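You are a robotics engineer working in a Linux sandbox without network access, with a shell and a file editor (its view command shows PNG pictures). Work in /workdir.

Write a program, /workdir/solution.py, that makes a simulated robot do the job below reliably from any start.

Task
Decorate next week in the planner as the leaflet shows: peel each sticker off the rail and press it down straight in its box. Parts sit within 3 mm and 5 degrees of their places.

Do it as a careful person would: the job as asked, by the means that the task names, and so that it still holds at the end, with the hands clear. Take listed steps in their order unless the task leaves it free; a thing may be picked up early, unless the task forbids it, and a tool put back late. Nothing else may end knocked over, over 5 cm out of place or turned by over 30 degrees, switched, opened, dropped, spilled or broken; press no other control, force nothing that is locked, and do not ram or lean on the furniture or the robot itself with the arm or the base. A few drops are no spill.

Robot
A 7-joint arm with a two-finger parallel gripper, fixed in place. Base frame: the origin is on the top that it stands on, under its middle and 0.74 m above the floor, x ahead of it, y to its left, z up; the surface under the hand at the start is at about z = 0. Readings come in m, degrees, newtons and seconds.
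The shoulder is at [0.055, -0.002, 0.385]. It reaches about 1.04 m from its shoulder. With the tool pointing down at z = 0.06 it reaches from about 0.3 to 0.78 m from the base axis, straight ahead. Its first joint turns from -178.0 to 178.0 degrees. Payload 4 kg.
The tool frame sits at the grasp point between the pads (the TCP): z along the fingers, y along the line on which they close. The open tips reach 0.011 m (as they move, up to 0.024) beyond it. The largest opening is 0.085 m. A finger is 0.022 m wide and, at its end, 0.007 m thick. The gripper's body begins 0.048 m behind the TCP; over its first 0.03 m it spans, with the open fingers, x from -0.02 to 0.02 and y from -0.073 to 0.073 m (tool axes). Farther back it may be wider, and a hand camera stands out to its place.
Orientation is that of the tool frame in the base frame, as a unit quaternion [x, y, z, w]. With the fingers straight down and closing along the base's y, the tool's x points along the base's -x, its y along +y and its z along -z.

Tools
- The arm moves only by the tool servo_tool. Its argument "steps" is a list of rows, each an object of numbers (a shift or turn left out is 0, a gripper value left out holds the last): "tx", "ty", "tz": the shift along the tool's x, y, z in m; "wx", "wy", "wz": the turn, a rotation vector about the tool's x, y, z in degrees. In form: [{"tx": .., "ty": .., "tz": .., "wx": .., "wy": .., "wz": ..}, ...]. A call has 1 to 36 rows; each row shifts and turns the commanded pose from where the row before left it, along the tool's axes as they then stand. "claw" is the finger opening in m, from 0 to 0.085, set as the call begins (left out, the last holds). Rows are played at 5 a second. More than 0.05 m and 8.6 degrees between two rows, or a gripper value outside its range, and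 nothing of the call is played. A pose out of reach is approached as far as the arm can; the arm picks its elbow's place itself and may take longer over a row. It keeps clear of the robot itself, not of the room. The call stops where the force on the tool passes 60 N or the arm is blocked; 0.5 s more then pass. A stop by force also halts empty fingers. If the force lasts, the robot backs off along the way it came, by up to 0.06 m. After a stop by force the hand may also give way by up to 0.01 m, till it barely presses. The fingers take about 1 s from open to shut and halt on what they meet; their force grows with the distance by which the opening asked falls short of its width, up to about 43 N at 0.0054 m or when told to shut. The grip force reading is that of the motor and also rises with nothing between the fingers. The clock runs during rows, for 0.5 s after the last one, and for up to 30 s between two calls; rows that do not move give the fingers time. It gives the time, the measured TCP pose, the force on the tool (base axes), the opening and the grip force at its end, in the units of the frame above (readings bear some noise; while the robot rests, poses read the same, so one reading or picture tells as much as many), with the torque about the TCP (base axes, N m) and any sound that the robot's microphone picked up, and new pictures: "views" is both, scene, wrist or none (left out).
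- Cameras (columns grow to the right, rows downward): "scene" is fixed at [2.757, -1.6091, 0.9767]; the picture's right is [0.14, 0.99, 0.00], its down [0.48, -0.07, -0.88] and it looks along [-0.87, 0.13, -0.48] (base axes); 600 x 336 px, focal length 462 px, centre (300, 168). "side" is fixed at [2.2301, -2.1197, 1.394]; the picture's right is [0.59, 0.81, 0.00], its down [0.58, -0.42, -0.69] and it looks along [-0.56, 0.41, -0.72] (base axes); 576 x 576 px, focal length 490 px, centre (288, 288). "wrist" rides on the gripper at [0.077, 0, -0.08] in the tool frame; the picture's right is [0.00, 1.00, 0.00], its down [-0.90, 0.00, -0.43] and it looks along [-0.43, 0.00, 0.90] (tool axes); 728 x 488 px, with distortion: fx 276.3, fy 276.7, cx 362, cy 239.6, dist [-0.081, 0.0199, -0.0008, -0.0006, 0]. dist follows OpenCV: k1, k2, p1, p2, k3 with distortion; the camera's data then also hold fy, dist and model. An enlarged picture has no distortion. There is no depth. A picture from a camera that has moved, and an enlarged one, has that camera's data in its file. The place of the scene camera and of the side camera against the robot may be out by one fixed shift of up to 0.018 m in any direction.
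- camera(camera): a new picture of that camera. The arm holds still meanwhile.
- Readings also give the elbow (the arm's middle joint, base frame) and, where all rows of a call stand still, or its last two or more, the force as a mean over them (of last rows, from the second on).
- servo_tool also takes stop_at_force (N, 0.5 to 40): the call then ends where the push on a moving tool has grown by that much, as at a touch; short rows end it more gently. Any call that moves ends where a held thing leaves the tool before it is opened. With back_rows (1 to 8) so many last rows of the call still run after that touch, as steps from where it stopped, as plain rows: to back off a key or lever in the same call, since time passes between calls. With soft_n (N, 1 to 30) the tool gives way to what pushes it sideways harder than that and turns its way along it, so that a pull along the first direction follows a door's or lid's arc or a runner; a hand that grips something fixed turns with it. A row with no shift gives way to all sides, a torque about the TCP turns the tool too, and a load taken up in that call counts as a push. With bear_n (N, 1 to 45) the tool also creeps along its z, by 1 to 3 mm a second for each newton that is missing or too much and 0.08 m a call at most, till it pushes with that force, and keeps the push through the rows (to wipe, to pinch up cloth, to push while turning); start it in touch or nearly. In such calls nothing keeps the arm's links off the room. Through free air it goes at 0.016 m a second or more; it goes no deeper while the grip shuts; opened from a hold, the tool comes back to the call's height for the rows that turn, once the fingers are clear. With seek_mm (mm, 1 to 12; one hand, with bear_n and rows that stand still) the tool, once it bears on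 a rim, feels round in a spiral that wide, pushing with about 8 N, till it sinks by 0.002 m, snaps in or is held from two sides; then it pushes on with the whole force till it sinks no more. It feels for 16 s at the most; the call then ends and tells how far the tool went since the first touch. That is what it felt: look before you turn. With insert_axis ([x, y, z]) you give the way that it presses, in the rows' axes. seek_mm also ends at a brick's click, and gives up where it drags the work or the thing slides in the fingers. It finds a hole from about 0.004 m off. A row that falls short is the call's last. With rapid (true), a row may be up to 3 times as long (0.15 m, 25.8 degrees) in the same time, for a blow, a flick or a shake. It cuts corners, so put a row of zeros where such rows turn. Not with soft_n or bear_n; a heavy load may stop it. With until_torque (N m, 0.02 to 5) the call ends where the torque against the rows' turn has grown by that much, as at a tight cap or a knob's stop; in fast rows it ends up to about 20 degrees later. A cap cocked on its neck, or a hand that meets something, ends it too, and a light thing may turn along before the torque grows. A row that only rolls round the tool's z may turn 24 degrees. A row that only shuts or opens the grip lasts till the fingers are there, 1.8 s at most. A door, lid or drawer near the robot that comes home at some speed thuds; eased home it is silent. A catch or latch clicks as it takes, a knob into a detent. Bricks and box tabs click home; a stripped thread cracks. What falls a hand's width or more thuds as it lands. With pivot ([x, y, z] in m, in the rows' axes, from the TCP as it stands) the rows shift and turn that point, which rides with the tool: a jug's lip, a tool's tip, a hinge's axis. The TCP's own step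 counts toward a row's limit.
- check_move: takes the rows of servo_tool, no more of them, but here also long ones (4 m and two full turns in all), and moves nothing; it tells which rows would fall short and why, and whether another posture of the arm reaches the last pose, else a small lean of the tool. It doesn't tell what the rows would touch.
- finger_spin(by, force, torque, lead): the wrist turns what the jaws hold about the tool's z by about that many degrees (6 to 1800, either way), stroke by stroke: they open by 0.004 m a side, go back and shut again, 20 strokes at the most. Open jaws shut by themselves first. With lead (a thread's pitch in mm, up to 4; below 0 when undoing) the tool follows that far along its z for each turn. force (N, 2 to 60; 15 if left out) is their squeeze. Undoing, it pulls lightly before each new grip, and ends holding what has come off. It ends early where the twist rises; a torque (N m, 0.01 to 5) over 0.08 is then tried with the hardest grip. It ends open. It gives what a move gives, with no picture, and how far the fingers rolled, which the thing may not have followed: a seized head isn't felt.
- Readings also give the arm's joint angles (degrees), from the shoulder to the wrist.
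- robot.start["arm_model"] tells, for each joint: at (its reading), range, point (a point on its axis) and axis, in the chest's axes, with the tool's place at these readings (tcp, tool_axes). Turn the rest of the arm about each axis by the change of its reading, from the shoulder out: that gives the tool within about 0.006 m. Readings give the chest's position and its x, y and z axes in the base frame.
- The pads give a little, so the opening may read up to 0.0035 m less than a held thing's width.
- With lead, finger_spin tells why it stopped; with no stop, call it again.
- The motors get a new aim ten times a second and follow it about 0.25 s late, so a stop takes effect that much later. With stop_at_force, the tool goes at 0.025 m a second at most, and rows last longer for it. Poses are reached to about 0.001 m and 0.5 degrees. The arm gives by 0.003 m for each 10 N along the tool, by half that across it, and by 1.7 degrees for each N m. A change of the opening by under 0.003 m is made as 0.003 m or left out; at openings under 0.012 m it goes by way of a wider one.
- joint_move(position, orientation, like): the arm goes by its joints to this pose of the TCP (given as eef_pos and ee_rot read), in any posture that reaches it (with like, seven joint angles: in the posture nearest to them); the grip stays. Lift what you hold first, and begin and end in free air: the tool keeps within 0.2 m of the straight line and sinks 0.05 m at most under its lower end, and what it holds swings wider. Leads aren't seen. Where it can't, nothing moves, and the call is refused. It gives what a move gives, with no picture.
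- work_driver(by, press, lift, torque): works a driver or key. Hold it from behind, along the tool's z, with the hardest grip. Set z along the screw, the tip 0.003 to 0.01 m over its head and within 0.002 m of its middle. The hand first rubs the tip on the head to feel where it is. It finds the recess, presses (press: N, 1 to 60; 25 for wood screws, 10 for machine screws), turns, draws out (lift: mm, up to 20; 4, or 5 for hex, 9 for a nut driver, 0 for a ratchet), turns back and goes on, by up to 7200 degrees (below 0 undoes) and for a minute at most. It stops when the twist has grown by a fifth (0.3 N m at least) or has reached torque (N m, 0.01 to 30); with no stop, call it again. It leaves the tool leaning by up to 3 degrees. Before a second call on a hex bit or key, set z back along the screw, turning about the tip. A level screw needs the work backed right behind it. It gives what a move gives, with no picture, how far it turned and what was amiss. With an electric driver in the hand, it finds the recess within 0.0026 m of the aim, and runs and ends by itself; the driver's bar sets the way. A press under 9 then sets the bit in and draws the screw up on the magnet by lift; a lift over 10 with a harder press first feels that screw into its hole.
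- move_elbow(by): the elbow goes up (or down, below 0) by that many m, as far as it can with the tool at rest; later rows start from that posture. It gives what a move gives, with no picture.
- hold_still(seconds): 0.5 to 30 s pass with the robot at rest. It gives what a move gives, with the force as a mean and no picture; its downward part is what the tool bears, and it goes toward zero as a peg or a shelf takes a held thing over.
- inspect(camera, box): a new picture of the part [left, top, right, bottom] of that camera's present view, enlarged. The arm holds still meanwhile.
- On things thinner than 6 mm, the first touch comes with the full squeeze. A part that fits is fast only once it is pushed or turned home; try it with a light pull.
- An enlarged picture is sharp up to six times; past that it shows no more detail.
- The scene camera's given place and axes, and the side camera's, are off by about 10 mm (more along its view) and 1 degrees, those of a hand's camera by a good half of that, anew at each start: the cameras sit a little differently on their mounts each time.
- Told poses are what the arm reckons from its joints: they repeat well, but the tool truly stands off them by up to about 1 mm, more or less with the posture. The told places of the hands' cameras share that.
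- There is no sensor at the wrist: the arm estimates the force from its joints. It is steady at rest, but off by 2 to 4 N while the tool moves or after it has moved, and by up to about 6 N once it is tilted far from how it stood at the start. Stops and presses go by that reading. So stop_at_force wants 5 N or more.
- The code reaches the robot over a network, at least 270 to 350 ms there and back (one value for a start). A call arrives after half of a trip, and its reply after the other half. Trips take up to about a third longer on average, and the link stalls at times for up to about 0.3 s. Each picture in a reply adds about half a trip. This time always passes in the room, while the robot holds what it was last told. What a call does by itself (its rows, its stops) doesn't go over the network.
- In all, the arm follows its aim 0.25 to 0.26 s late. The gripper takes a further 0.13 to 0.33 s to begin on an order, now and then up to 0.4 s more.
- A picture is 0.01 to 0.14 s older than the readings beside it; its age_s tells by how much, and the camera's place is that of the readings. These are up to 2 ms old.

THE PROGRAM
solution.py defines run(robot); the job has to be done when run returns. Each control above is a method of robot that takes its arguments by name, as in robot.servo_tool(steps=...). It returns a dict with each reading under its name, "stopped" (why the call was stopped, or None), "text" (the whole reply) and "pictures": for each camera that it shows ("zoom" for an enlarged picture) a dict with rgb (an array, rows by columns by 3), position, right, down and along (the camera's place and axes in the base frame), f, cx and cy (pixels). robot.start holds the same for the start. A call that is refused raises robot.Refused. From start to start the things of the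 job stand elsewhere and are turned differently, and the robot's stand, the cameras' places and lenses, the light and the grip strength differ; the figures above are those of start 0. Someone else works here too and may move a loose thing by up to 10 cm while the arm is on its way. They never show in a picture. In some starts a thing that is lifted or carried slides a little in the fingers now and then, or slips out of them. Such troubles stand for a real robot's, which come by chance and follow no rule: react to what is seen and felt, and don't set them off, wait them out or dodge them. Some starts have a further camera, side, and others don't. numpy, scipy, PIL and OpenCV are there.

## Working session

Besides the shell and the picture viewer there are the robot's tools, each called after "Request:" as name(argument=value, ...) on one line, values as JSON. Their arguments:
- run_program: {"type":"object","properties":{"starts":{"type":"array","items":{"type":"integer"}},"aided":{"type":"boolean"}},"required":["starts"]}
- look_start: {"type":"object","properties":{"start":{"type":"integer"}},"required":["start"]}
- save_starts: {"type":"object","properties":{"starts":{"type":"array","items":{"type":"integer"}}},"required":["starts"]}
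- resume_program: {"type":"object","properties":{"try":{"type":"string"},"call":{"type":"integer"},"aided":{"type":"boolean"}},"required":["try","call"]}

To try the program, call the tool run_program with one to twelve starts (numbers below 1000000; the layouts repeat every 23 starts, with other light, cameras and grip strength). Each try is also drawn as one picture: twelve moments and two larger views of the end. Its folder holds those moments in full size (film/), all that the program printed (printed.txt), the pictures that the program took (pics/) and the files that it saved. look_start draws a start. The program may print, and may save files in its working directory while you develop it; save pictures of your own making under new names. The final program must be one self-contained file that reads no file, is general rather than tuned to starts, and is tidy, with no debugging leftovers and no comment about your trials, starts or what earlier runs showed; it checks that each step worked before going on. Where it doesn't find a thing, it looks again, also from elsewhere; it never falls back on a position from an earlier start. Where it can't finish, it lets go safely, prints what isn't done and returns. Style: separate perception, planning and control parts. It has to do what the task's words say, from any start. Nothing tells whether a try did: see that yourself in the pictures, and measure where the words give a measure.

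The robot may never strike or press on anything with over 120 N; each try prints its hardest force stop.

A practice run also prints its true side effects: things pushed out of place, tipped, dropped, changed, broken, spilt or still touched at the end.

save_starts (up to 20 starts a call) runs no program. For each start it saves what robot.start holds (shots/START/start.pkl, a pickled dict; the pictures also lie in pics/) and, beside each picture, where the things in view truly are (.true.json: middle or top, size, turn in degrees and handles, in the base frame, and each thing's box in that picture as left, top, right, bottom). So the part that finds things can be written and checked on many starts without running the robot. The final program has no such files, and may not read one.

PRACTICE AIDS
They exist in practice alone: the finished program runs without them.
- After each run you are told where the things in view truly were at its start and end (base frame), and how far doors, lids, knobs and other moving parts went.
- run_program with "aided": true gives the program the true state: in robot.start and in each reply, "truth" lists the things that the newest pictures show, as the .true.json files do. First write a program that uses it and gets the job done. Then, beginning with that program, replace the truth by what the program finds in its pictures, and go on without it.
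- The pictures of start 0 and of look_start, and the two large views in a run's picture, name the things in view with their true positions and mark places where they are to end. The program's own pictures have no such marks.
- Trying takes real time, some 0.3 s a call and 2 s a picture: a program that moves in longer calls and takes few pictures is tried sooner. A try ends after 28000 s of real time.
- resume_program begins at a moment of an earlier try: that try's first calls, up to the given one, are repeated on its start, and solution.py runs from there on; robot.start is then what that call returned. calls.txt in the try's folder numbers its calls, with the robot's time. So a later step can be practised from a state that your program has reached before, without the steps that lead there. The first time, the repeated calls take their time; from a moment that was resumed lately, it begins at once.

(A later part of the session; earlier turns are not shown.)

```bash
cd /workdir; cat src/e_find.py
```

```text
def guess_planner(view, around, reach):
    """(score, frame) of the likeliest planner on its mat; the frame may be half a turn out."""
    planes = turned(shift(*around, PAGE_HEIGHT), range(0, 180, 6))
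    return mat_pattern(0.012, MAT_HALF_LENGTH - 0.03).find(view, planes, (reach, reach), 0.4)


def find_planner(view, guess, filled, reach=0.05, yaws=range(-6, 7)):
    """The planner's frame near a guess, with the marks that show it, or (None, None)."""
    score, page = grid_pattern(filled).find(view, turned(guess, yaws), (reach, reach), 0.2)
    return fit_page(view, page, filled) if score > 0.55 else (None, None)


def spot_planner(view, around, filled):
    """The planner's frame wherever a view from above shows it, or None."""
    _, guess = guess_planner(view, around, 0.36)
    return find_planner(view, guess, filled, 0.05, [*range(-8, 9), *range(172, 189)])[0]


def track_planner(view, page, filled):
    """The planner's frame as a near view shows it, or None unless it lies about where it did."""
    _, rough = mat_pattern(0.004, PAGES_HALF[0] + 0.05, filled).find(view, [page], (0.11, 0.0), 0.1)
    score, near = grid_pattern(filled, 0.001).find(view, turned(page, range(-3, 4)), (0.016, 0.016), 0.03)
    if score < 0.3 or apart(rough, page)[0] > 0.022:
        return None
    return fit_page(view, near, filled, (0.002, 0.0015))[0]


def calibrate(all_marks, page):
    """The mount's error and the planner's frame that best explain several views, and the misfit in metres."""
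    def unpack(values):
        own = [nudge(part) for part in values[10:].reshape(-1, 6)]
        return nudge(values[:6]), level(*values[6:10]), own

    def misfit(values):
        error, planner, own = unpack(values)
        misses = [marks.misses(planner @ drift, error) / marks.spread for marks, drift in zip(all_marks, own)]
        drifts = values[10:].reshape(-1, 6) / ([0.0004] * 3 + [0.001] * 3)
        priors = [values[:6] / ([0.005] * 3 + [0.01] * 3), [(values[8] - PAGE_HEIGHT) / 0.0006], drifts.ravel()]
        return np.concatenate(misses + priors)

    start = np.r_[np.zeros(6), page[:2, 3], PAGE_HEIGHT, yaw_of(page), np.zeros(6 * len(all_marks))]
    scale = np.where(np.arange(len(start)) == 9, 0.1, 0.001)
    fit = least_squares(misfit, least_squares(misfit, start, x_scale=scale).x, x_scale=scale, loss="soft_l1")
    return fit.x[:6], unpack(fit.x)[1], float(np.abs(fit.x[10:].reshape(-1, 6)[:, :3]).max())


LOOK_PITCH, LOOK_WHITE = 0.00025, 200.0


def read_face(view, place, size, white):
    """A sticker's face in the view, scaled so that the given white reads as LOOK_WHITE."""
    rgb, shown = view.read(apply(place, plane_grid(size[0] / 2, size[1] / 2, LOOK_PITCH)))
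    return rgb * (LOOK_WHITE / white), bool(shown.all())


def rail_pattern(pitch, corners_only):
    """The rail's white bar against the darker things around it, or just its two far corners."""
    grid = plane_grid(RAIL_HALF_LENGTH + 0.03, RAIL_DEPTH / 2 + 0.015, pitch)
    bar = (np.abs(grid[..., :2]) < (RAIL_HALF_LENGTH, RAIL_DEPTH / 2)).all(-1, keepdims=True)
    rgb = np.where(bar, (210, 210, 210), (90, 90, 90)).astype(np.float32)
    corners = (grid[..., 1] > 0.011) & (np.abs(grid[..., 0]) > RAIL_HALF_LENGTH - 0.05)
    return Pattern(cv2.GaussianBlur(rgb, (0, 0), 0.8), corners | (not corners_only), pitch, whiteness)


def find_rail(view, guess):
    """The rail's frame near a guess, or None."""
    middle = guess @ shift(0, RAIL_DEPTH / 2)
    score, middle = rail_pattern(0.004, False).find(view, turned(middle, range(-20, 21)), (0.13, 0.12), 0.6)
    fine, middle = rail_pattern(0.001, True).find(view, turned(middle, np.arange(-1.2, 1.3, 0.2)), (0.08, 0.006), 0.3)
    return middle @ shift(0, -RAIL_DEPTH / 2) if score > 0.35 and fine > 0.4 else None


def rail_white(view, place):
    """The colour of the bare rail behind a sticker."""
    rgb, _ = view.read(apply(place @ shift(0, 0.030), plane_grid(0.015, 0.001, 0.001)))
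    return np.maximum(np.median(rgb, (0, 1)), 1)


def fit_outline(view, guess, size, reach):
    """The frame near a guess at which a rectangle of this size lies best on colour edges."""
    def best(planes, reach, pitch):
        w, h = round(size[0] / 2 / pitch), round(size[1] / 2 / pitch)
        upright, across = np.zeros((2, 2 * h + 1, 2 * w + 1), np.float32)
        upright[:, [0, -1]], across[[0, -1]] = 1, 1
        grid, found = plane_grid(size[0] / 2 + reach, size[1] / 2 + reach, pitch), []
        for plane in planes:
            rgb, shown = view.read(apply(plane, grid))
            rise, run = (np.sqrt(np.linalg.norm(part, axis=-1)) * shown
                         for part in np.gradient(cv2.GaussianBlur(tone(rgb), (0, 0), 1.0), axis=(0, 1)))
            scores = (cv2.matchTemplate(run.astype(np.float32), upright, cv2.TM_CCORR)
                      + cv2.matchTemplate(rise.astype(np.float32), across, cv2.TM_CCORR))
            row, column = np.unravel_index(np.argmax(scores), scores.shape)
            x, y = column - (scores.shape[1] - 1) / 2, (scores.shape[0] - 1) / 2 - row
            found.append((scores[row, column], plane @ shift(x * pitch, y * pitch)))
        return max(found, key=lambda item: item[0])[1]

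    rough = best(turned(guess, np.arange(-6, 6.1, 1.5)), reach, 0.0005)
    return best(turned(rough, np.arange(-1.2, 1.3, 0.3)), 0.001, 0.0002)


def find_stickers(view, rail):
    """The stickers on the part of the rail that the view shows."""
    strip = plane_grid(RAIL_HALF_LENGTH - 0.005, 0.002, 0.001)
    xs = strip[0, :, 0]
    front, front_shown = view.read(apply(rail @ shift(0, 0.010), strip))
    back, back_shown = view.read(apply(rail @ shift(0, RAIL_DEPTH - 0.006), strip))
    shown = (front_shown & back_shown & view.read(apply(rail @ shift(0, -0.022), strip))[1]).all(0)
    bare = cv2.blur(tone(back), (15, 5)).mean(0)
    taken = (np.linalg.norm(tone(front) - bare, axis=-1).mean(0) > 0.14) & shown
    taken = cv2.morphologyEx(np.pad(taken, 9).astype(np.uint8), cv2.MORPH_CLOSE, np.ones(9, np.uint8)).ravel()
    stickers = []
    for first, last in np.flatnonzero(np.diff(taken)).reshape(-1, 2) - 8:
        size = min((TALL, WIDE), key=lambda size: abs(size[0] - (last - first) * 0.001))
        if abs(size[0] - (last - first) * 0.001) > 0.009 or not shown[max(first - 3, 0):last + 3].all():
            continue
        place = fit_outline(view, rail @ shift(xs[first:last].mean(), 0.003), size, 0.006)
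        look, whole = read_face(view, place, size, rail_white(view, place))
        if whole:
            stickers.append(Sticker(size, inverse(rail) @ place, look))
    return stickers


def likeness(a, b):
    """How well the designs of two faces agree, from -1 to 1, allowing for a small shift."""
    a, b = (cv2.GaussianBlur(tone(look), (0, 0), 4) for look in (a, b))
    return float(cv2.matchTemplate(a, b[14:-14, 14:-14], cv2.TM_CCOEFF_NORMED).max())


def find_on_rail(view, rail, sticker):
    """The sticker's frame and face near its known place on the rail, or (None, None)."""
    place = fit_outline(view, rail @ sticker.place, sticker.size, 0.006)
    look, whole = read_face(view, place, sticker.size, rail_white(view, place))
    return (place, look) if whole and likeness(look, sticker.look) > 0.35 else (None, None)


def face_pattern(view, place, sticker, part=None, coarseness=1):
    """A sticker on white as the view would show it at a place; part(points) tells what to go by."""
    margin = 16
    rgb = np.pad(sticker.look, ((margin, margin), (margin, margin), (0, 0)), constant_values=LOOK_WHITE)
    blur = 0.5 * max(view.pixel_size(place[:3, 3]) / LOOK_PITCH, coarseness)
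    rgb = cv2.GaussianBlur(rgb.astype(np.float32), (0, 0), blur)[::coarseness, ::coarseness]
    points = plane_grid(*(np.divide(sticker.size, 2) + margin * LOOK_PITCH), LOOK_PITCH)[::coarseness, ::coarseness]
    return Pattern(rgb, np.ones(points.shape[:2]) if part is None else part(points), coarseness * LOOK_PITCH, tone)


def is_on_rail(view, place, sticker):
    """Whether what the fingers leave in sight of a sticker agrees with its sitting at this place."""
    def over_white(points):
        return (np.abs(points[..., :2]) < np.divide(sticker.size, 2)).all(-1) | (points[..., 1] > 0)

    score, _ = face_pattern(view, place, sticker, over_white, 4).find(view, [place], (0.003, 0.003), 0.2)
    return score > 0.35 or score == Pattern.HIDDEN


def offset_in_box(view, page, sticker, part=None, slope=np.eye(4)):
    """The frame of a sticker on the page against its box, or None if it is not seen there.
    part(points) tells what of its face to go by, slope how that part stands off the page."""
    box, error = page @ sticker.box.place, np.eye(4)
    for coarseness, yaws, reach in ((4, range(-12, 13, 2), 0.012), (1, np.arange(-2, 2.1, 0.4), 0.0015)):
        planes = [plane @ slope for plane in turned(box @ error, yaws)]
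        score, seen = face_pattern(view, box, sticker, part, coarseness).find(view, planes, (reach, reach), 0.3)
        error = flattened(inverse(box) @ seen @ inverse(slope), 0.0)
    return error if score > 0.5 else None


def colour_gap(a, b):
    """How unlike two faces are in colour and in coarse design."""
    def coarse(look):
        return tone(cv2.resize(look[8:-8, 8:-8], (3, 3), interpolation=cv2.INTER_AREA))

    return float(np.linalg.norm(coarse(a) - coarse(b), axis=-1).mean())


def leaflet_pattern(pitch):
    """The pictured planner's mauve cover around its two white pages."""
    fine = plane_grid(0.205, 0.135, pitch)
    points = fine / LEAFLET_SCALE
    x, y = np.abs(points[..., 0]), np.abs(points[..., 1])
    rgb = np.full(fine.shape, (178, 178, 172), np.float32)
    rgb[(x < 0.1915) & (y < 0.12)] = (160, 122, 138)
    rgb[(x > 0.009) & (x < PAGES_HALF[0]) & (y < PAGES_HALF[1])] = (180, 186, 194)
    mask = (x < 0.022) | (x > 0.185) | (y > 0.107) | (points[..., 1] > 0.09)
    return Pattern(cv2.GaussianBlur(rgb, (0, 0), 0.6), mask, pitch, tone)


def find_leaflet(view, rail):
    """The frame of the leaflet behind the rail, or None."""
    def leaning(foot, yaws, depths):
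        return [foot @ turn("z", yaw) @ shift(0, depth) @ turn("x", LEAFLET_LEAN) for yaw in yaws for depth in depths]

    face = rail @ shift(0, LEAFLET_BEHIND_RAIL)
    stages = [(0.007, np.arange(-40, 41, 8), np.arange(-0.2, 0.23, 0.025), (0.3, 0.014)),
              (0.004, np.arange(-9, 10, 3), np.arange(-0.032, 0.033, 0.008), (0.024, 0.008)),
              (0.002, np.arange(-2, 3), np.arange(-0.008, 0.009, 0.004), (0.008, 0.004))]
    for pitch, yaws, depths, reach in stages:
        foot = level(*face[:2, 3], LEAFLET_MIDDLE_HEIGHT, yaw_of(face))
        score, face = leaflet_pattern(pitch).find(view, leaning(foot, yaws, depths), reach, 0.55)
    return face if score > 0.6 else None


def read_leaflet(view, face):
    """The faces that the leaflet shows, by box, or None if the view misses part of it."""
    face = face @ np.diag([LEAFLET_SCALE, LEAFLET_SCALE, 1, 1])
    looks = {}
    for box in BOXES:
        looks[box], whole = read_face(view, face @ box.place, box.size, LOOK_WHITE)
        if not whole:
            return None
    means = {box: look[16:-16, 16:-16].mean((0, 1)) for box, look in looks.items()}
    usual = tone(np.median(list(means.values()), 0))
    empty = [box for box in BOXES if np.linalg.norm(tone(means[box]) - usual) < 0.2]
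    if not empty:
        return None
    pictured = {}
    for box in BOXES:
        if box not in empty:
            nearest = sorted(empty, key=lambda other: np.hypot(other.x - box.x, other.y - box.y))[:3]
            pictured[box] = looks[box] * (LOOK_WHITE / np.mean([means[other] for other in nearest], 0))
    return pictured


def assign_boxes(stickers, pictured):
    """Give each sticker the box in which the leaflet shows it; return the boxes left without one."""
    boxes = list(pictured)
    gaps = np.array([[colour_gap(sticker.look, pictured[box]) if sticker.size == box.size else 9.0 for box in boxes]
                     for sticker in stickers]).reshape(len(stickers), len(boxes))
    for sticker in stickers:
        sticker.box = None
    for i, j in zip(*linear_sum_assignment(gaps)):
        if gaps[i, j] < 0.5:
            stickers[i].box = boxes[j]
    return [box for box in boxes if all(sticker.box != box for sticker in stickers)]
```

```bash
cd /workdir; cat src/f_arm.py src/g_plan.py
```

```text
# ======================================================================================================
# Planning
# ======================================================================================================

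class ArmModel:
    """The arm's kinematics. Postures are in degrees."""

    def __init__(self, start):
        model, axes = start["arm_model"], np.array(start["chest axes"]).T
        self.home = np.array(model["at"], float)
        self.limits = np.array(model["range"], float)
        self.points = np.array(model["point"]) @ axes.T + start["chest position"]
        self.axes = np.array(model["axis"]) @ axes.T
        self.axes /= np.linalg.norm(self.axes, axis=1)[:, None]
        self.tool = frame(Rotation.from_quat(start["ee_rot"]).as_matrix(), start["eef_pos"])
        self.shoulder, elbow, wrist = self.points[[1, 3, 5]]
        self.upper_arm, self.forearm = np.linalg.norm(elbow - self.shoulder), np.linalg.norm(wrist - elbow)
        self.wrist_in_tool = apply(inverse(self.tool), wrist)

    def forward(self, posture):
        """The tool's frame, and a point on each joint's axis with its direction."""
        steps = Rotation.from_rotvec(self.axes * (posture - self.home)[:, None], degrees=True).as_matrix()
        rotation, origin, points, axes = np.eye(3), np.zeros(3), np.zeros((7, 3)), np.zeros((7, 3))
        for i, step in enumerate(steps):
            points[i], axes[i] = rotation @ self.points[i] + origin, rotation @ self.axes[i]
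            rotation = rotation @ step
            origin = points[i] - rotation @ self.points[i]
        return frame(rotation, origin) @ self.tool, points, axes

    def solve(self, goal, posture):
        """The posture near the given one that reaches a goal, whatever the joints' ranges; or None."""
        for _ in range(40):
            tool, points, axes = self.forward(posture)
            error = np.r_[goal[:3, 3] - tool[:3, 3], 0.3 * Rotation.from_matrix(goal[:3, :3] @ tool[:3, :3].T).as_rotvec()]
            if np.linalg.norm(error) < 5e-4:
                return posture
            jacobian = np.vstack([np.cross(axes, tool[:3, 3] - points).T, 0.3 * axes.T])
            step = jacobian.T @ np.linalg.solve(jacobian @ jacobian.T + 1e-4 * np.eye(6), error)
            posture = posture + np.degrees(step * min(1, 0.5 / np.abs(step).max()))
        return None

    def elbow_bend(self, goal):
        a, b = self.upper_arm, self.forearm
        span = np.linalg.norm(apply(goal, self.wrist_in_tool) - self.shoulder)
        return float(np.degrees(np.arccos(np.clip((span * span - a * a - b * b) / (2 * a * b), -1, 1))))

    def reach_strain(self, goal):
        """The strain that a pose puts on the elbow, however the other joints stand."""
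        bend = self.elbow_bend(goal)
        return max(0.0, (40 - bend) / 22, (bend - self.limits[3, 1] + 20) / 16)

    def postures(self, goal):
        """The two postures with the elbow up that reach a goal, one for each way of the wrist."""
        if self.reach_strain(goal) > 1:
            return []
        wrist = apply(goal, self.wrist_in_tool) - self.shoulder
        a, b, c = self.upper_arm, self.forearm, np.linalg.norm(wrist)
        lean = np.arccos(wrist[2] / c) - np.arccos((a * a + c * c - b * b) / (2 * a * c))
        posture = np.array([np.degrees(np.arctan2(wrist[1], wrist[0])), np.degrees(lean), 0, self.elbow_bend(goal), 0, 0, 0])
        for _ in range(2):  # aim the tool by the wrist's three joints
            tool, _, axes = self.forward(posture)
            along, across = np.sign(axes[6] @ tool[:3, 2]) * goal[:3, 2], np.cross(axes[5], axes[4])
            posture[4] += np.degrees(np.arctan2(along @ np.cross(axes[4], across), along @ across))
            posture[5] = np.degrees(np.arccos(np.clip(along @ axes[4], -1, 1)))
            tool, _, axes = self.forward(posture)
            posture[6] += np.degrees(np.arctan2(np.cross(tool[:3, 0], goal[:3, 0]) @ axes[6], tool[:3, 0] @ goal[:3, 0]))
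        posture = self.solve(goal, posture)
        if posture is None:
            return []
        flipped = posture * (1, 1, 1, 1, 1, -1, 1) + (0, 0, 0, 0, 180, 0, 180)
        return [(way + 180) % 360 - 180 for way in (posture, flipped)]

    def strain(self, posture):
        """0 for an easy posture, 1 for one that is as near to a joint's end as is wise."""
        room = np.minimum(posture - self.limits[:, 0], self.limits[:, 1] - posture).min()
        return max(0.0, (20 - room) / 16, (40 - posture[3]) / 22, 0.3 * (1 - abs(posture[5]) / 20))


class Room:
    """What the arm must keep clear of, as boxes."""

    # Spheres (x, y, z, radius) in the tool frame around the gripper's body, the wrist and the camera.
    BULK = np.array([(0, 0, -0.11, 0.045), (0, 0, -0.15, 0.048), (0, 0, -0.2, 0.052), (0, 0, -0.26, 0.055),
                     (0.075, -0.03, -0.095, 0.025), (0.075, 0.03, -0.095, 0.025), (0.06, 0, -0.14, 0.045)])
    LEAFLET_TOP = 0.28

    def __init__(self, model, page=None, rail=None, stickers=()):
        self.model = model
        base = shift(*(model.points[0, :2] - (0.06, 0)))
        spans = [(base, (-0.1, -0.135, 0), (0.125, 0.216, 0.105)),  # the robot's stand
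                 (base, (-0.08, 0.13, 0), (-0.01, 0.2, 1.5)),  # the post on it
                 (base, (-1, -2, 0), (-0.16, 2, 2))]  # the wall behind it
        if page is None:
            spans.append((np.eye(4), (-2, -2, -1), (2, 2, self.LEAFLET_TOP)))
        else:
            spans += [(page, (-2, -2, -1), (2, 2, -0.003)),
                      (page, (-SPIRAL_HALF_WIDTH, -0.115, -1), (SPIRAL_HALF_WIDTH, 0.115, 0.01)),
                      (page, (-0.009, -0.115, -1), (0.009, 0.115, SPIRAL_RISE)),
                      (rail, (-RAIL_HALF_LENGTH, 0, -1), (RAIL_HALF_LENGTH, RAIL_DEPTH, 0)),
                      (rail, (-0.36, RAIL_DEPTH + 0.035, -1), (0.36, 0.5, self.LEAFLET_TOP - rail[2, 3])),
                      (rail, (-2, 0.36, -1), (2, 2, 2))]  # the wall behind the leaflet
            spans += [(rail @ sticker.place, (-sticker.size[0] / 2, -sticker.size[1] / 2, -0.002),
                       (sticker.size[0] / 2, sticker.size[1] / 2, 0.002)) for sticker in stickers]
        self.frames = np.array([inverse(pose @ shift(*np.add(low, high) / 2)) for pose, low, high in spans])
        self.halves = np.array([np.subtract(high, low) / 2 for _, low, high in spans])
        self.fingers = {}

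    def _distance(self, points):
        local = np.einsum("bij,pj->bpi", self.frames[:, :3, :3], points) + self.frames[:, None, :3, 3]
        beyond = np.abs(local) - self.halves[:, None]
        return (np.linalg.norm(np.maximum(beyond, 0), axis=-1) + np.minimum(beyond.max(-1), 0)).min(0)

    def gap(self, posture, opening=0.0):
        """The least distance between the arm and the room, or between the hand and the arm."""
        if opening not in self.fingers:
            self.fingers[opening] = np.vstack([np.linspace(block[:4], block[4:], 7).reshape(-1, 3)
                                               for block in gripper_blocks(opening)])
        tool, joints, _ = self.model.forward(posture)
        hand = apply(tool, np.vstack([self.fingers[opening], self.BULK[:, :3]]))
        radii = np.r_[np.zeros(len(self.fingers[opening])), self.BULK[:, 3]]
        forearm = np.linspace(joints[3], joints[5], 5)
        trunk = np.vstack([np.linspace(joints[1] - (0, 0, 0.28), joints[1], 6), np.linspace(joints[1], joints[3], 7)])
        own = np.linalg.norm(hand[:, None] - trunk, axis=-1).min(1) - radii - 0.07
        return float(min((self._distance(hand) - radii).min(), self._distance(forearm).min() - 0.06, own.min()))

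    def rate(self, posture, legs, limit=1.0):
        """The greatest strain along straight moves through (goal, opening) legs; infinite if they fail."""
        worst, pose = self.model.strain(posture), self.model.forward(posture)[0]
        for goal, opening in legs:
            for pose in subdivide(pose, [goal], 0.06, 15):
                posture = self.model.solve(pose, posture)
                if posture is None or self.gap(posture, opening) < 0.001:
                    return np.inf
                worst = max(worst, self.model.strain(posture))
                if worst > limit:
                    return np.inf
        return worst

    def route(self, start, goal):
        """Postures through which the joints can go from one posture to another in free air, or None."""
        def raised(posture, share):
            return posture + share * (np.array([0, 10, 0, 75, 0, 0, 0]) - posture) * (0, 1, 1, 1, 0, 0, 0)

        def sweep(a, b):
            return np.linspace(a, b, 2 + int(np.abs(b - a).max() / 5))

        def detours():
            yield []
            for share in (0.2, 0.4, 0.7, 1.0):
                yield [raised(start, share), raised(goal, share)]
            chance, (low, high) = np.random.default_rng(0), (self.model.limits + (5, -5)).T
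            for spread in np.linspace(0.3, 1.0, 300):
                yield [np.clip(raised(end, chance.uniform(0, spread)) + spread * chance.normal(0, (35, 15, 0, 20, 40, 30, 40)), low, high)
                       for end in (start, goal)]

        least = min(0.04, self.gap(start) - 0.004, self.gap(goal) - 0.004)
        for detour in detours():
            stops = [start, *detour, goal]
            if all(self.gap(posture) > least for posture in itertools.chain(detour, *map(sweep, stops, stops[1:]))):
                return [posture for a, b in zip(stops, stops[1:])
                        for posture in np.linspace(a, b, 2 + int(np.abs(b - a)[:6].max() / 60))[1:]]
        return None


# The wrist camera's place in the tool frame, and a direction from it in which nothing hides the view.
CAMERA_IN_TOOL = np.array([0.077, 0.0, -0.08])
CLEAR_SIGHT = np.array([-0.14, 0.0, 0.99])


def sighting(rotation, point, distance):
    """The tool pose of this orientation from which the camera sees a point at that distance."""
    return frame(rotation, np.asarray(point) - rotation @ (CAMERA_IN_TOOL + CLEAR_SIGHT * distance))


def plan_view(room, posture, point, distance, direction, across=None):
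    """A posture near the given one from which the camera sees a point, as near as can be to a wished
    direction of sight and with the picture's long side along a wished axis; or None."""
    options = []
    for tilt, swing, roll in itertools.product((0, 15, 30, 45, 60), range(0, 360, 30), range(0, 360, 20)):
        if tilt == 0 and swing:
            continue
        rotation = (turn("z", swing) @ turn("y", 180 - tilt) @ turn("z", roll))[:3, :3]
        pose = sighting(rotation, point, distance)
        if room.model.reach_strain(pose) < 1:
            off_sight = np.degrees(np.arccos(np.clip(rotation @ CLEAR_SIGHT @ direction, -1, 1)))
            off_axis = 0 if across is None else np.degrees(np.arccos(min(abs(rotation[:, 1] @ across), 1)))
            options.append(((off_sight + 0.7 * off_axis) / 40, pose))
    best = (np.inf, None)
    for cost, pose in sorted(options, key=lambda option: option[0]):
        if cost > best[0]:
            break
        for candidate in room.model.postures(pose):
            strain = room.model.strain(candidate)
            total = cost + strain + np.abs(candidate - posture).max() / 400
            if strain < 1 and total < best[0] and room.gap(candidate) > 0.03:
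                best = (total, candidate)
    return best[1]


def middle_slope(tilt, far):
    """The slope of a springy strip's middle piece between a held piece and a far piece that rests on its edge."""
    middle = far
    for _ in range(8):
        a, b = np.cos(np.radians([middle, far]))
        middle = (tilt * b + far * (a + b)) / (a + 2 * b)
    return middle


class Hold:
    """A way to pinch a sticker by one end and to roll it off the rail and onto the page.

    The sticker is taken as a strip that runs along y from the held end and bends in three stiff pieces.
    heading: the strip's turn against the sticker; skew: the fingers' turn against the strip, in its plane;
    side: on which side of the fingers the camera is.
    """

    LOOSE, PARTED = 0.005, 0.013  # openings of the fingers: to see whether the sticker stays, and to let it go
    HOVER = 8.0  # a slope of the far piece at which its glue does not yet touch

    def __init__(self, size, heading, skew, side):
        self.strip, self.skew = turn("z", heading), skew
        self.width, self.length = size if size == TALL else size[::-1]
        self.piece = self.length / 3
        self.bend = -self.piece / 2
        along = np.array([np.sin(np.radians(skew)), np.cos(np.radians(skew)), 0])
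        across = side * np.array([along[1], -along[0], 0])
        pad = (np.linspace(-1, 1, 45)[:, None, None] * PAD_HALF_WIDTH * across
               - np.linspace(0, 0.035, 71)[:, None] * along).reshape(-1, 3)
        y = self.bend - 0.006 - pad[:, 1].max()
        if size == TALL:  # the pinched patch is centred on the end piece
            x = -pad[pad[:, 1] + y > -self.length / 2, 0].mean()
        else:  # it lies on the part of the end piece that stands out over the rail's edge
            front = -np.sign(heading)
            x = front * (0.005 - (front * pad[:, 0]).min())
            y = min(y, self.bend - 0.010 - pad[np.abs(pad[:, 0] + x) < self.width / 2, 1].max())
        self.grip = frame(np.column_stack([across, np.cross(along, across), along]), (x, y, 0) - TIP_REACH * along)

    def opening(self, tilt):
        """The opening with which fingers at this tilt pass over and under the flat end piece."""
        return 2 * (self.piece * np.sin(np.radians(tilt)) + 0.004)

    def pose(self, place, tilt, along=0.0, up=0.0):
        """The tool pose with the held piece tilted about the first bend, and that bend shifted from its flat place."""
        return place @ self.strip @ shift(0, self.bend + along, up) @ turn("x", -tilt) @ shift(0, -self.bend) @ self.grip

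    def bent(self, place, tilt, middle, far, height=0.0):
        """The tool pose with the pieces at these slopes and the far edge that high over its place."""
        slopes = np.radians([middle, far])
        return self.pose(place, tilt, self.piece * (2 - np.cos(slopes).sum()), self.piece * np.sin(slopes).sum() + height)

    def hanging(self, place, tilt, height):
        return self.bent(place, tilt, tilt, tilt, height)

    def rolling(self, place, tilt):
        """Tool poses from the first touch of the far edge till the far piece hovers."""
        return [self.bent(place, tilt, middle_slope(tilt, far), far) for far in np.linspace(tilt, self.HOVER, 7)]

    def seating(self, place, tilt):
        """Tool poses from there till all but the held piece lies flat."""
        return ([self.bent(place, tilt, middle_slope(tilt, far), far) for far in (self.HOVER, self.HOVER / 2)]
                + [self.bent(place, tilt, middle, 0) for middle in np.linspace(middle_slope(tilt, 0), 0, 4)])

    def before(self, place, tilt):
        """The tool pose in front of the rail from which the open fingers slide over the sticker's end."""
        return shift(*(place[:3, :3] @ (0, -0.013 if self.length == TALL[1] else -0.02, 0))) @ self.pose(place, tilt)

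    def leaving(self, place, tilt):
        """Tool poses that draw the parted fingers off the sticker's end, and then up."""
        return [self.pose(place, tilt, -1.25 * self.piece, up) for up in (0.002, 0.06)]

    @property
    def hovering(self):
        """The plane of the hovering far piece in the sticker's frame."""
        edge = self.strip @ shift(0, self.length / 2)
        return edge @ turn("x", -self.HOVER) @ inverse(edge)

    def far_piece(self, points):
        """Which points of the sticker's frame belong to the far piece."""
        return apply(inverse(self.strip), points)[..., 1] > self.piece / 2

    def lying(self, points):
        """Which points of the sticker's frame lie on the page, clear of the fingers, while the end is held."""
        return apply(inverse(self.strip), points)[..., 1] > self.bend + 0.3 * self.piece

    def dab_points(self):
        """Two points on each piece in the sticker's frame, from the far edge to the held end."""
        return [apply(self.strip, (side * (-1) ** i * self.width / 4, (1 - i) * self.piece, 0))
                for i in range(3) for side in (-1, 1)]


@dataclass
class Plan:
    hold: Hold
    pick_tilt: float
    lay_tilt: float
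    posture: np.ndarray = None  # at the first pose of the legs

    def legs(self, source, target):
        """The main tool poses from the rail, or with no source from the air, to the page, each with the fingers' opening."""
        hold, pick, lay, legs = self.hold, self.pick_tilt, self.lay_tilt, []
        if source is not None:
            before = hold.before(source, pick)
            legs += [(pose, hold.opening(pick)) for pose in (shift(z=0.05) @ before, before, hold.pose(source, pick))]
            legs += [(hold.hanging(source, pick, 0.025), 0.0)]
        legs += [(pose, 0.0) for pose in (hold.hanging(target, lay, 0.08), hold.hanging(target, lay, 0.0), hold.pose(target, lay))]
        return legs + [(pose, hold.PARTED) for pose in hold.leaving(target, lay)]


def holds_for(size, tried=()):
    """(cost, hold) for the ways to pinch a sticker of this size. The plainer and the less tried, the cheaper;
    a skew that brings the camera down toward the page costs more."""
    if size == TALL:
        holds = [(skew / 120, Hold(size, 0, side * skew, side))
                 for skew in (0, 8, 15, 18, 21, 25, 30, 38, 45, 50, 55, 60) for side in (1, -1)]
    else:
        holds = [(abs(skew - 8) / 120 + (side != end) * skew / 40, Hold(size, 90 * end, end * skew, side))
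                 for skew in (4, 8, 14, 22, 32, 44) for end in (1, -1) for side in (1, -1) if side == end or skew < 10]
    return [(cost + 0.3 * sum(np.allclose(hold.grip, other.grip) for other in tried), hold) for cost, hold in holds]


def plans_for(size, holds):
    """(cost, plan) for the ways to carry a sticker with these (cost, hold)s."""
    if size == TALL:
        picks = [(0.0, 35), (0.15, 45), (0.15, 26), (0.4, 55), (0.4, 18)]
        lays = [(0.0, 68), (0.2, 76), (0.3, 62), (0.45, 84)]
    else:
        picks = [(0.0, 35), (0.15, 45), (0.1, 26), (0.25, 18)]
        lays = [(0.0, 64), (0.1, 72), (0.15, 56), (0.35, 50), (0.25, 80), (0.4, 86)]
    return [(a + b + c, Plan(hold, pick, lay)) for (a, hold), (b, pick), (c, lay) in itertools.product(holds, picks, lays)]


def plan_sticker(room, posture, source, target, plans):
    """The plan with which the arm can best bring a sticker from the rail to its box, or None."""
    options = []
    for cost, plan in plans:
        legs = plan.legs(source, target)
        strain = max(room.model.reach_strain(goal) for goal, _ in legs)
        if strain < 1:
            options.append((cost + strain, cost, plan, legs))
    best = (np.inf, None)
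    for least, cost, plan, legs in sorted(options, key=lambda option: option[0]):
        if least > best[0] - 0.05:
            break
        for candidate in room.model.postures(legs[0][0]):
            known = cost + np.abs(candidate - posture).max() / 2000
            total = known + room.rate(candidate, legs, min(1.0, best[0] - known))
            if total < best[0]:
                best, plan.posture = (total, plan), candidate
    return best[1]


def dab_pose(rotation, point):
    """The tool pose of this orientation with the lowest part of the shut fingertips on a point."""
    corners = np.array([(x, y, TIP_REACH) for x in (-PAD_HALF_WIDTH, PAD_HALF_WIDTH) for y in (-0.0065, 0.0065)]) @ rotation.T
    weights = np.exp((corners[:, 2].min() - corners[:, 2]) / 0.001)
    return frame(rotation, point - weights @ corners / weights.sum())


def plan_dabs(room, posture, hold, place):
    """A posture from which the camera sees a lying sticker and the shut fingers can go on to press it down,
    as upright as can be; or None."""
    outward = np.cross(place[:3, 3] - room.model.shoulder, (0, 0, 1))
    outward /= np.linalg.norm(outward)
    best = (np.inf, None)
    for lean, spin in itertools.product((0, 10, -10, 20, 30, 40), (0, 180)):
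        if abs(lean) / 40 > best[0]:
            break
        rotation = (nudge(np.r_[0, 0, 0, outward * np.radians(lean)]) @ place @ hold.strip @ turn("z", spin) @ turn("x", 180))[:3, :3]
        dabs = [dab_pose(rotation, point) for point in apply(place, hold.dab_points())]
        legs = [(pose, 0.0) for pose in [shift(z=0.02) @ dabs[0]] + dabs]
        for candidate in room.model.postures(sighting(rotation, place[:3, 3], 0.17)):
            cost = abs(lean) / 40 + np.abs(candidate - posture).max() / 1000 + room.rate(candidate, legs)
            if cost < best[0]:
                best = (cost, candidate)
    return best[1]
```

```bash
cd /workdir; cat src/h_hand.py src/i_job.py
```

```text
# ======================================================================================================
# Control
# ======================================================================================================

class Trouble(Exception):
    """A step has not worked."""


class Hand:
    """The arm with its gripper and camera, commanded by tool poses."""

    ROWS_PER_CALL = 36
    NEAR = (0.003, 2.0)  # distance and angle within which a pose counts as reached

    def __init__(self, robot):
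        self.robot, self.reading = robot, robot.start
        self.model, self.mount = ArmModel(robot.start), Mount()
        self.aim = self.pose

    @property
    def pose(self):
        return frame(Rotation.from_quat(self.reading["ee_rot"]).as_matrix(), self.reading["eef_pos"])

    @property
    def posture(self):
        return np.array(self.reading["joint angles"], float)

    @property
    def opening(self):
        return float(self.reading["finger_gap"])

    @property
    def holds(self):
        """Whether the shut fingers have a sticker between them."""
        return 0.0002 <= self.opening < 0.003

    def _play(self, poses, **options):
        """Play one row per pose; return whether the call ran to its end."""
        rows = []
        for start, end in zip([self.aim] + poses, poses):
            step = inverse(start) @ end
            values = np.r_[step[:3, 3], Rotation.from_matrix(step[:3, :3]).as_rotvec(degrees=True)]
            rows.append(dict(zip(("tx", "ty", "tz", "wx", "wy", "wz"), values.tolist())))
        return self._take(self.robot.servo_tool(steps=rows, **options), poses[-1])

    def _take(self, reading, goal):
        """Take in a move's reply. Only a stop for a change of what is held leaves the move to be taken up again."""
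        self.reading, stop = reading, reading["stopped"]
        self.aim = self.pose if stop else goal
        if stop and "left the tool" not in stop:
            raise Trouble("something is in the arm's way")
        return not stop

    def _follow(self, goals, step, **options):
        poses = subdivide(self.aim, goals, step, 7)
        for _ in range(4 + len(poses) // self.ROWS_PER_CALL):
            part, poses = poses[:self.ROWS_PER_CALL], poses[self.ROWS_PER_CALL:]
            if not self._play(part, **options):
                nearest = int(np.argmin([np.dot(apart(self.pose, pose), (1, 0.002)) for pose in part]))
                poses = subdivide(self.aim, part[min(nearest + 1, len(part) - 1):] + poses, step, 7)
            if not poses:
                return
        raise Trouble("the arm keeps stopping")

    def move(self, goals, step=0.03, **options):
        """Go through tool poses along straight lines."""
        self._follow(goals, step, **options)
        if not within(inverse(self.pose) @ self.aim, self.NEAR):
            self._play([self.aim] * 5)
            if not within(inverse(self.pose) @ self.aim, self.NEAR):
                raise Trouble("the arm does not reach a pose")

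    def press(self, goals, give):
        """Go through tool poses, the last in touch with the page, and on down till the arm gives by so much.
        The arm's spring tells a light push better than its force reading does."""
        for spare in (0.0017, 0.0037, 0.0057):
            deep = shift(z=-give - spare) @ goals[-1]
            self._follow(goals + [deep, deep] if spare < 0.002 else [deep, deep], 0.005)
            if self.pose[2, 3] - deep[2, 3] > give:
                return
        raise Trouble("the page is not felt where it should be")

    def rise(self, height):
        """Go straight up to a height, or as far toward it as the arm reaches."""
        climb = height - self.aim[2, 3]
        if climb > 0:
            self._follow([shift(z=climb) @ self.aim], 0.02)

    def travel(self, room, posture):
        """Go through free air to a posture."""
        route = room.route(self.posture, posture)
        if route is None:
            raise Trouble("there is no free way for the arm")
        for _ in range(len(route) + 8):
            goal = self.model.forward(route[0])[0]
            try:
                reading = self.robot.joint_move(position=goal[:3, 3].tolist(), like=route[0].tolist(),
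                                                orientation=Rotation.from_matrix(goal[:3, :3]).as_quat().tolist())
            except self.robot.Refused:
                route.insert(0, (self.posture + route[0]) / 2)
                continue
            if self._take(reading, goal):
                route.pop(0)
            if not route:
                return
        raise Trouble("the arm does not get along its way")

    def grip(self, opening):
        """Set the fingers' opening. As they open from a hold, the arm stops pushing."""
        lets_go = self.holds and opening > 0
        self._play([self.aim] * 3, claw=opening)
        if lets_go:
            self.aim = self.pose

    def look(self, point=None, span=0.0):
        """A new view from the wrist camera; with a point, an enlarged one of the span around it."""
        picture = self.robot.camera(camera="wrist")["pictures"]["wrist"]
        view = View(picture, self.mount, self.pose, self.opening)
        if point is None:
            return view
        middle, half = view.pixels(np.asarray(point)), span / 2 / view.pixel_size(point)
        box = np.clip([middle - half, middle + half], 0, view.rgb.shape[1::-1]).astype(int).ravel().tolist()
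        return View(self.robot.inspect(camera="wrist", box=box)["pictures"]["zoom"], self.mount, self.pose, self.opening)


DOWN = np.array([0.0, 0.0, -1.0])


def slanted(pose, heading, slant):
    """A downward direction, slanted toward a heading in the given frame."""
    return (pose @ turn("z", heading) @ turn("y", -slant))[:3, :3] @ DOWN


class Job:
    SAFE_HEIGHT = 0.42
    GUARD_FORCE = 12.0
    SEAT_GIVE, DAB_GIVE = 0.0018, 0.006  # how far the arm gives: about 4 N and 12 N
    # Distances and angles: from its box when a sticker is rolled down, let go (try by try) and done,
    # and from where it lay when it counts as sticking.
    IN_LINE, DONE, STUCK = (0.0007, 0.8), (0.003, 5.0), (0.0012, 2.0)
    LET_GO = ((0.0016, 2.5), (0.002, 3.0), (0.0024, 3.5))

    def __init__(self, robot):
        self.hand = Hand(robot)
        self.failures = (Trouble, robot.Refused)
        self.start_pictures = robot.start["pictures"]
        self.page = self.rail = None
        self.pictured = {}  # the leaflet's faces by box
        self.on_rail, self.on_page = [], []
        self.results = {}  # by box: how far its sticker lies from it

    @property
    def filled(self):
        return [sticker.box for sticker in self.on_page]

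    def room(self, without=None):
        return Room(self.hand.model, self.page, self.rail, [sticker for sticker in self.on_rail if sticker is not without])

    def view_from(self, point, distance, direction, across=None, near=None, span=None):
        """Take the camera to see a point and look; None if the arm cannot."""
        room = self.room()
        posture = plan_view(room, self.hand.posture if near is None else near, point, distance, direction, across)
        if posture is None:
            return None
        self.hand.travel(room, posture)
        return self.hand.look() if span is None else self.hand.look(point, span)

    # -------------------------------------------------------------------------------------------- survey

    def search_spots(self):
        """Frames over which to look for the planner, the likeliest first."""
        if self.page is not None:
            return [self.page @ level(x, y, 0, yaw) for x, y, yaw in ((0, 0.04, 0), (0.1, 0, 20), (-0.1, 0, -20), (0, 0.1, 45))]
        hand, guesses = self.hand, []
        for name, picture in self.start_pictures.items():
            view = View(picture, None, hand.model.tool, hand.opening) if name == "wrist" else View(picture)
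            score, guess = guess_planner(view, (0.4, 0.0), 0.7)
            guesses.append((score - 0.2 * (name == "scene"), guess))
        around = [turn("z", heading) @ level(0.5, 0, PAGE_HEIGHT, 90) for heading in (0, -45, 45, -75, 75)]
        return [guess for _, guess in sorted(guesses, key=lambda item: -item[0])] + around

    def overlook(self):
        """Find the planner and the rail from high above."""
        spots = self.search_spots()
        self.hand.rise(self.SAFE_HEIGHT if self.page is None else 0.2)
        for spot in spots:
            view = self.view_from(spot[:3, 3], 0.5, DOWN, spot[:3, 0])
            page = view and spot_planner(view, spot[:2, 3], self.filled)
            if page is not None:
                page = flattened(page, PAGE_HEIGHT if self.page is None else self.page[2, 3])
                rail = find_rail(view, page @ RAIL_FROM_PLANNER)
                if rail is not None:
                    self.page, self.rail = page, rail
                    return
        raise Trouble("the planner and the rail are not found")

    def get_bearings(self):
        """Find the planner and the rail anew, as they may have been moved."""
        self.overlook()
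        view = self.view_from(self.page[:3, 3], 0.3, DOWN, self.page[:3, 0])
        page = view and find_planner(view, self.page, self.filled)[0]
        if page is not None:
            self.page = flattened(page, self.page[2, 3])

    def calibrate_camera(self):
        """Learn how the wrist camera sits from views of the pages from several sides."""
        for _ in range(3):
            self.overlook()
            all_marks = []
            for i in range(5):
                across = (self.page @ turn("z", 45 * i))[:3, 0]
                view = self.view_from(self.page[:3, 3], 0.26, slanted(self.page, 144 * i, 25), across)
                marks = view and find_planner(view, self.page, self.filled)[1]
                if marks:
                    all_marks.append(marks)
            if len(all_marks) >= 4:
                values, page, misfit = calibrate(all_marks, self.page)
                if misfit < 0.002:
                    self.hand.mount.values, self.page = values, page
                    return
        raise Trouble("the views of the planner do not agree")

    def study_leaflet(self, attempt):
        """Read the leaflet; each attempt begins from another side."""
        middle = flattened(self.rail @ shift(0, LEAFLET_BEHIND_RAIL), LEAFLET_MIDDLE_HEIGHT)
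        sides = [(0.42, 90, 50), (0.5, 70, 35), (0.5, 110, 35), (0.55, 90, 20)]
        for distance, heading, slant in np.roll(sides, -attempt, 0):
            view = self.view_from(middle[:3, 3], distance, slanted(middle, heading, slant), middle[:3, 0])
            face = view and find_leaflet(view, self.rail)
            pictured = None if face is None else read_leaflet(view, face)
            if pictured:
                self.pictured = pictured
                return
        raise Trouble("the leaflet cannot be read")

    def study_rail(self):
        """Find the stickers on the rail and their boxes; return whether the two match one to one."""
        wanted = {box: face for box, face in self.pictured.items() if box not in self.filled}
        found, left = [], list(wanted)
        for x, distance in ((-0.17, 0.32), (0.17, 0.32), (0.0, 0.4), (0.26, 0.28), (-0.26, 0.28)):
            view = self.view_from(apply(self.rail, (x, 0, 0)), distance, DOWN, self.rail[:3, 0])
            for sticker in find_stickers(view, self.rail) if view else []:
                if all(apart(sticker.place, other.place)[0] > 0.02 for other in found):
                    found.append(sticker)
            left = assign_boxes(found, wanted)
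            if not left:
                break
        self.on_rail = found
        return not left and all(sticker.box for sticker in found)

    def survey(self):
        self.calibrate_camera()
        for attempt in range(3):
            self.get_bearings()
            self.study_leaflet(attempt)
            if self.study_rail():
                return

    # ------------------------------------------------------------------------------------------ one sticker

    def peel(self, sticker, tried):
        """Pinch a sticker's end and roll it off the rail; return the plan for it."""
        hand, seat = self.hand, self.rail @ sticker.place
        plan = plan_sticker(self.room(without=sticker), hand.posture, seat, self.page @ sticker.box.place,
                            plans_for(sticker.size, holds_for(sticker.size, tried)))
        if plan is None:
            raise Trouble("the arm has no way to carry it")
        hold, tilt = plan.hold, plan.pick_tilt
        view = self.view_from(seat[:3, 3], 0.2, DOWN, near=plan.posture, span=0.11)
        source, look = find_on_rail(view, self.rail, sticker) if view else (None, None)
        if source is None:
            raise Trouble("it is not where it was on the rail")
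        sticker.look = look
        before = hold.before(source, tilt)
        hand.travel(self.room(), plan.posture)
        try:
            for pose in (shift(z=0.05) @ before, before):
                hand.move([pose], 0.01, stop_at_force=self.GUARD_FORCE, claw=hold.opening(tilt))
                if not is_on_rail(hand.look(), source, sticker):
                    raise Trouble("it has moved")
            tried.append(hold)
            hand.move([hold.pose(source, tilt)], 0.005, stop_at_force=self.GUARD_FORCE)
        except self.failures:
            hand.move([shift(z=max(hand.pose[2, 3] - before[2, 3], 0)) @ before, shift(z=0.05) @ before], 0.01)
            raise
        hand.grip(0.0)
        try:
            self.roll_up(hold, source, tilt, 0.025)
        except self.failures:
            hand.rise(0.18)
        if not hand.holds:
            raise Trouble("the fingers are empty")
        self.on_rail.remove(sticker)
        return plan

    def roll_up(self, hold, place, tilt, height):
        """Roll a held sticker off what it lies on."""
        path = hold.rolling(place, tilt) + hold.seating(place, tilt)
        self.hand.move([pose for pose in path[::-1] if pose[2, 3] > self.hand.pose[2, 3]] + [hold.hanging(place, tilt, height)], 0.006)

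    def track(self, view, sticker):
        """The planner's frame in a view from near a sticker's box."""
        page = track_planner(view, self.page, self.filled + [sticker.box])
        if page is None:
            raise Trouble("the planner is not where it was")
        self.page = flattened(page, self.page[2, 3])
        return page

    def measure(self, sticker, *how):
        """Look how a sticker lies against its box."""
        view = self.hand.look()
        error = offset_in_box(view, self.track(view, sticker), sticker, *how)
        if error is None:
            raise Trouble("it is not seen in its box")
        return error

    def line_up(self, sticker, plan, place):
        """Slide the hovering sticker into line with its box; return the place that the hand then aims at."""
        hold = plan.hold
        for _ in range(5):
            self.hand.move(hold.seating(place, plan.lay_tilt)[:1], 0.003)
            error = self.measure(sticker, hold.far_piece, hold.hovering)
            place = place @ inverse(error)
            if within(error, self.IN_LINE):
                break
        return place

    def seat(self, sticker, plan, place, bounds):
        """Roll the sticker down and part the fingers in two steps; return whether it sticks within the bounds."""
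        hand, hold = self.hand, plan.hold
        hand.press(hold.seating(place, plan.lay_tilt), self.SEAT_GIVE)
        first = error = self.measure(sticker, hold.lying)
        for opening in (hold.LOOSE, hold.PARTED):
            if not (within(error, bounds) and within(inverse(first) @ error, self.STUCK)):
                return False
            hand.grip(opening)
            error = self.measure(sticker, hold.lying)
        return within(error, bounds)

    def lay(self, sticker, plan):
        """Lay the held sticker in its box and draw the fingers off it. If it lies badly, they keep it."""
        hand, hold, tilt = self.hand, plan.hold, plan.lay_tilt
        hand.move([hold.hanging(self.page @ sticker.box.place, tilt, 0.08)], 0.045)
        self.track(hand.look(), sticker)
        place = self.page @ sticker.box.place
        hand.move([hold.hanging(place, tilt, 0.006)])
        try:
            hand.move(hold.rolling(place, tilt), 0.006)
            for bounds in self.LET_GO:
                place = self.line_up(sticker, plan, place)
                if self.seat(sticker, plan, place, bounds):
                    break
                hand.grip(0.0)
                hand.move(hold.seating(place, tilt)[::-1], 0.003)
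            else:
                raise Trouble("it does not stay in its box")
        except self.failures:
            hand.grip(0.0)
            self.roll_up(hold, place, tilt, 0.08)
            raise
        away, above = hold.leaving(place, tilt)
        hand.move([away], 0.003)
        hand.move([above])

    def put_in_box(self, sticker, plan):
        """Lay the held sticker, starting over while it is still in the fingers."""
        for attempt in range(4):
            try:
                if attempt:
                    plan = self.return_to_box(sticker, plan.hold)
                self.lay(sticker, plan)
            except self.failures as trouble:
                print(f"{sticker.box.name}: {trouble}")
            self.hand.grip(0.0)
            if not self.hand.holds:
                return
        raise Trouble(f"the sticker for {sticker.box.name} stays in the fingers")

    def return_to_box(self, sticker, hold):
        """Find the planner anew and bring the held sticker over its box; return the plan for laying it."""
        self.get_bearings()
        room = self.room()
        plan = plan_sticker(room, self.hand.posture, None, self.page @ sticker.box.place, plans_for(sticker.size, [(0.0, hold)]))
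        if plan is None:
            raise Trouble("the arm has no way to lay it")
        self.hand.travel(room, plan.posture)
        return plan

    def press_down(self, sticker, hold):
        """Press each piece of the lying sticker with the shut fingers, and see where it ends."""
        hand, room = self.hand, self.room()
        posture = plan_dabs(room, hand.posture, hold, self.page @ sticker.box.place)
        if posture is None:
            raise Trouble("the arm cannot press it")
        hand.travel(room, posture)
        lookout, error = hand.aim, self.measure(sticker)
        dabs = [dab_pose(lookout[:3, :3], point) for point in apply(self.page @ sticker.box.place @ error, hold.dab_points())]
        hand.move([shift(z=0.02) @ dabs[0], shift(z=0.005) @ dabs[0]])
        for last, dab in zip(dabs[:1] + dabs, dabs):
            hand.press([shift(z=0.005) @ last, shift(z=0.005) @ dab, dab], self.DAB_GIVE)
        hand.move([dabs[-1], shift(z=0.02) @ dabs[-1], lookout])
        self.results[sticker.box] = self.measure(sticker)

    def make_fast(self, sticker, hold):
        for attempt in range(3):
            try:
                if attempt:
                    self.get_bearings()
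                return self.press_down(sticker, hold)
            except self.failures as trouble:
                print(f"{sticker.box.name}: {trouble}")
        raise Trouble(f"the sticker for {sticker.box.name} cannot be pressed down")

    # ------------------------------------------------------------------------------------------- all stickers

    def decorate(self):
        """Do the tall stickers first, as they are in the way of the fingers that take the wide ones."""
        self.survey()
        failed, tried = dict.fromkeys(self.pictured, 0), {box: [] for box in self.pictured}
        while waiting := [sticker for sticker in self.on_rail if sticker.box and failed[sticker.box] < 4]:
            sticker = min(waiting, key=lambda sticker: failed[sticker.box] + 1.5 * (sticker.size == WIDE))
            try:
                plan = self.peel(sticker, tried[sticker.box])
            except self.failures as trouble:
                print(f"{sticker.box.name}: {trouble}")
                failed[sticker.box] += 1
                self.get_bearings()
                self.study_rail()
                continue
            self.put_in_box(sticker, plan)
            self.on_page.append(sticker)
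            self.make_fast(sticker, plan.hold)

    def stand_clear(self):
        self.hand.grip(0.04)
        self.hand.rise(0.25)

    def report(self):
        undone = [box.name for box in self.pictured if box not in self.results or not within(self.results[box], self.DONE)]
        if not self.pictured:
            print("Not done: no sticker is placed.")
        else:
            print("Not done: " + ", ".join(undone) if undone else f"Done: all {len(self.pictured)} stickers are in their boxes.")


def run(robot):
    job = Job(robot)
    for step in (job.decorate, job.stand_clear):
        try:
            step()
        except job.failures as trouble:
            print("Stopped:", trouble)
    job.report()
```

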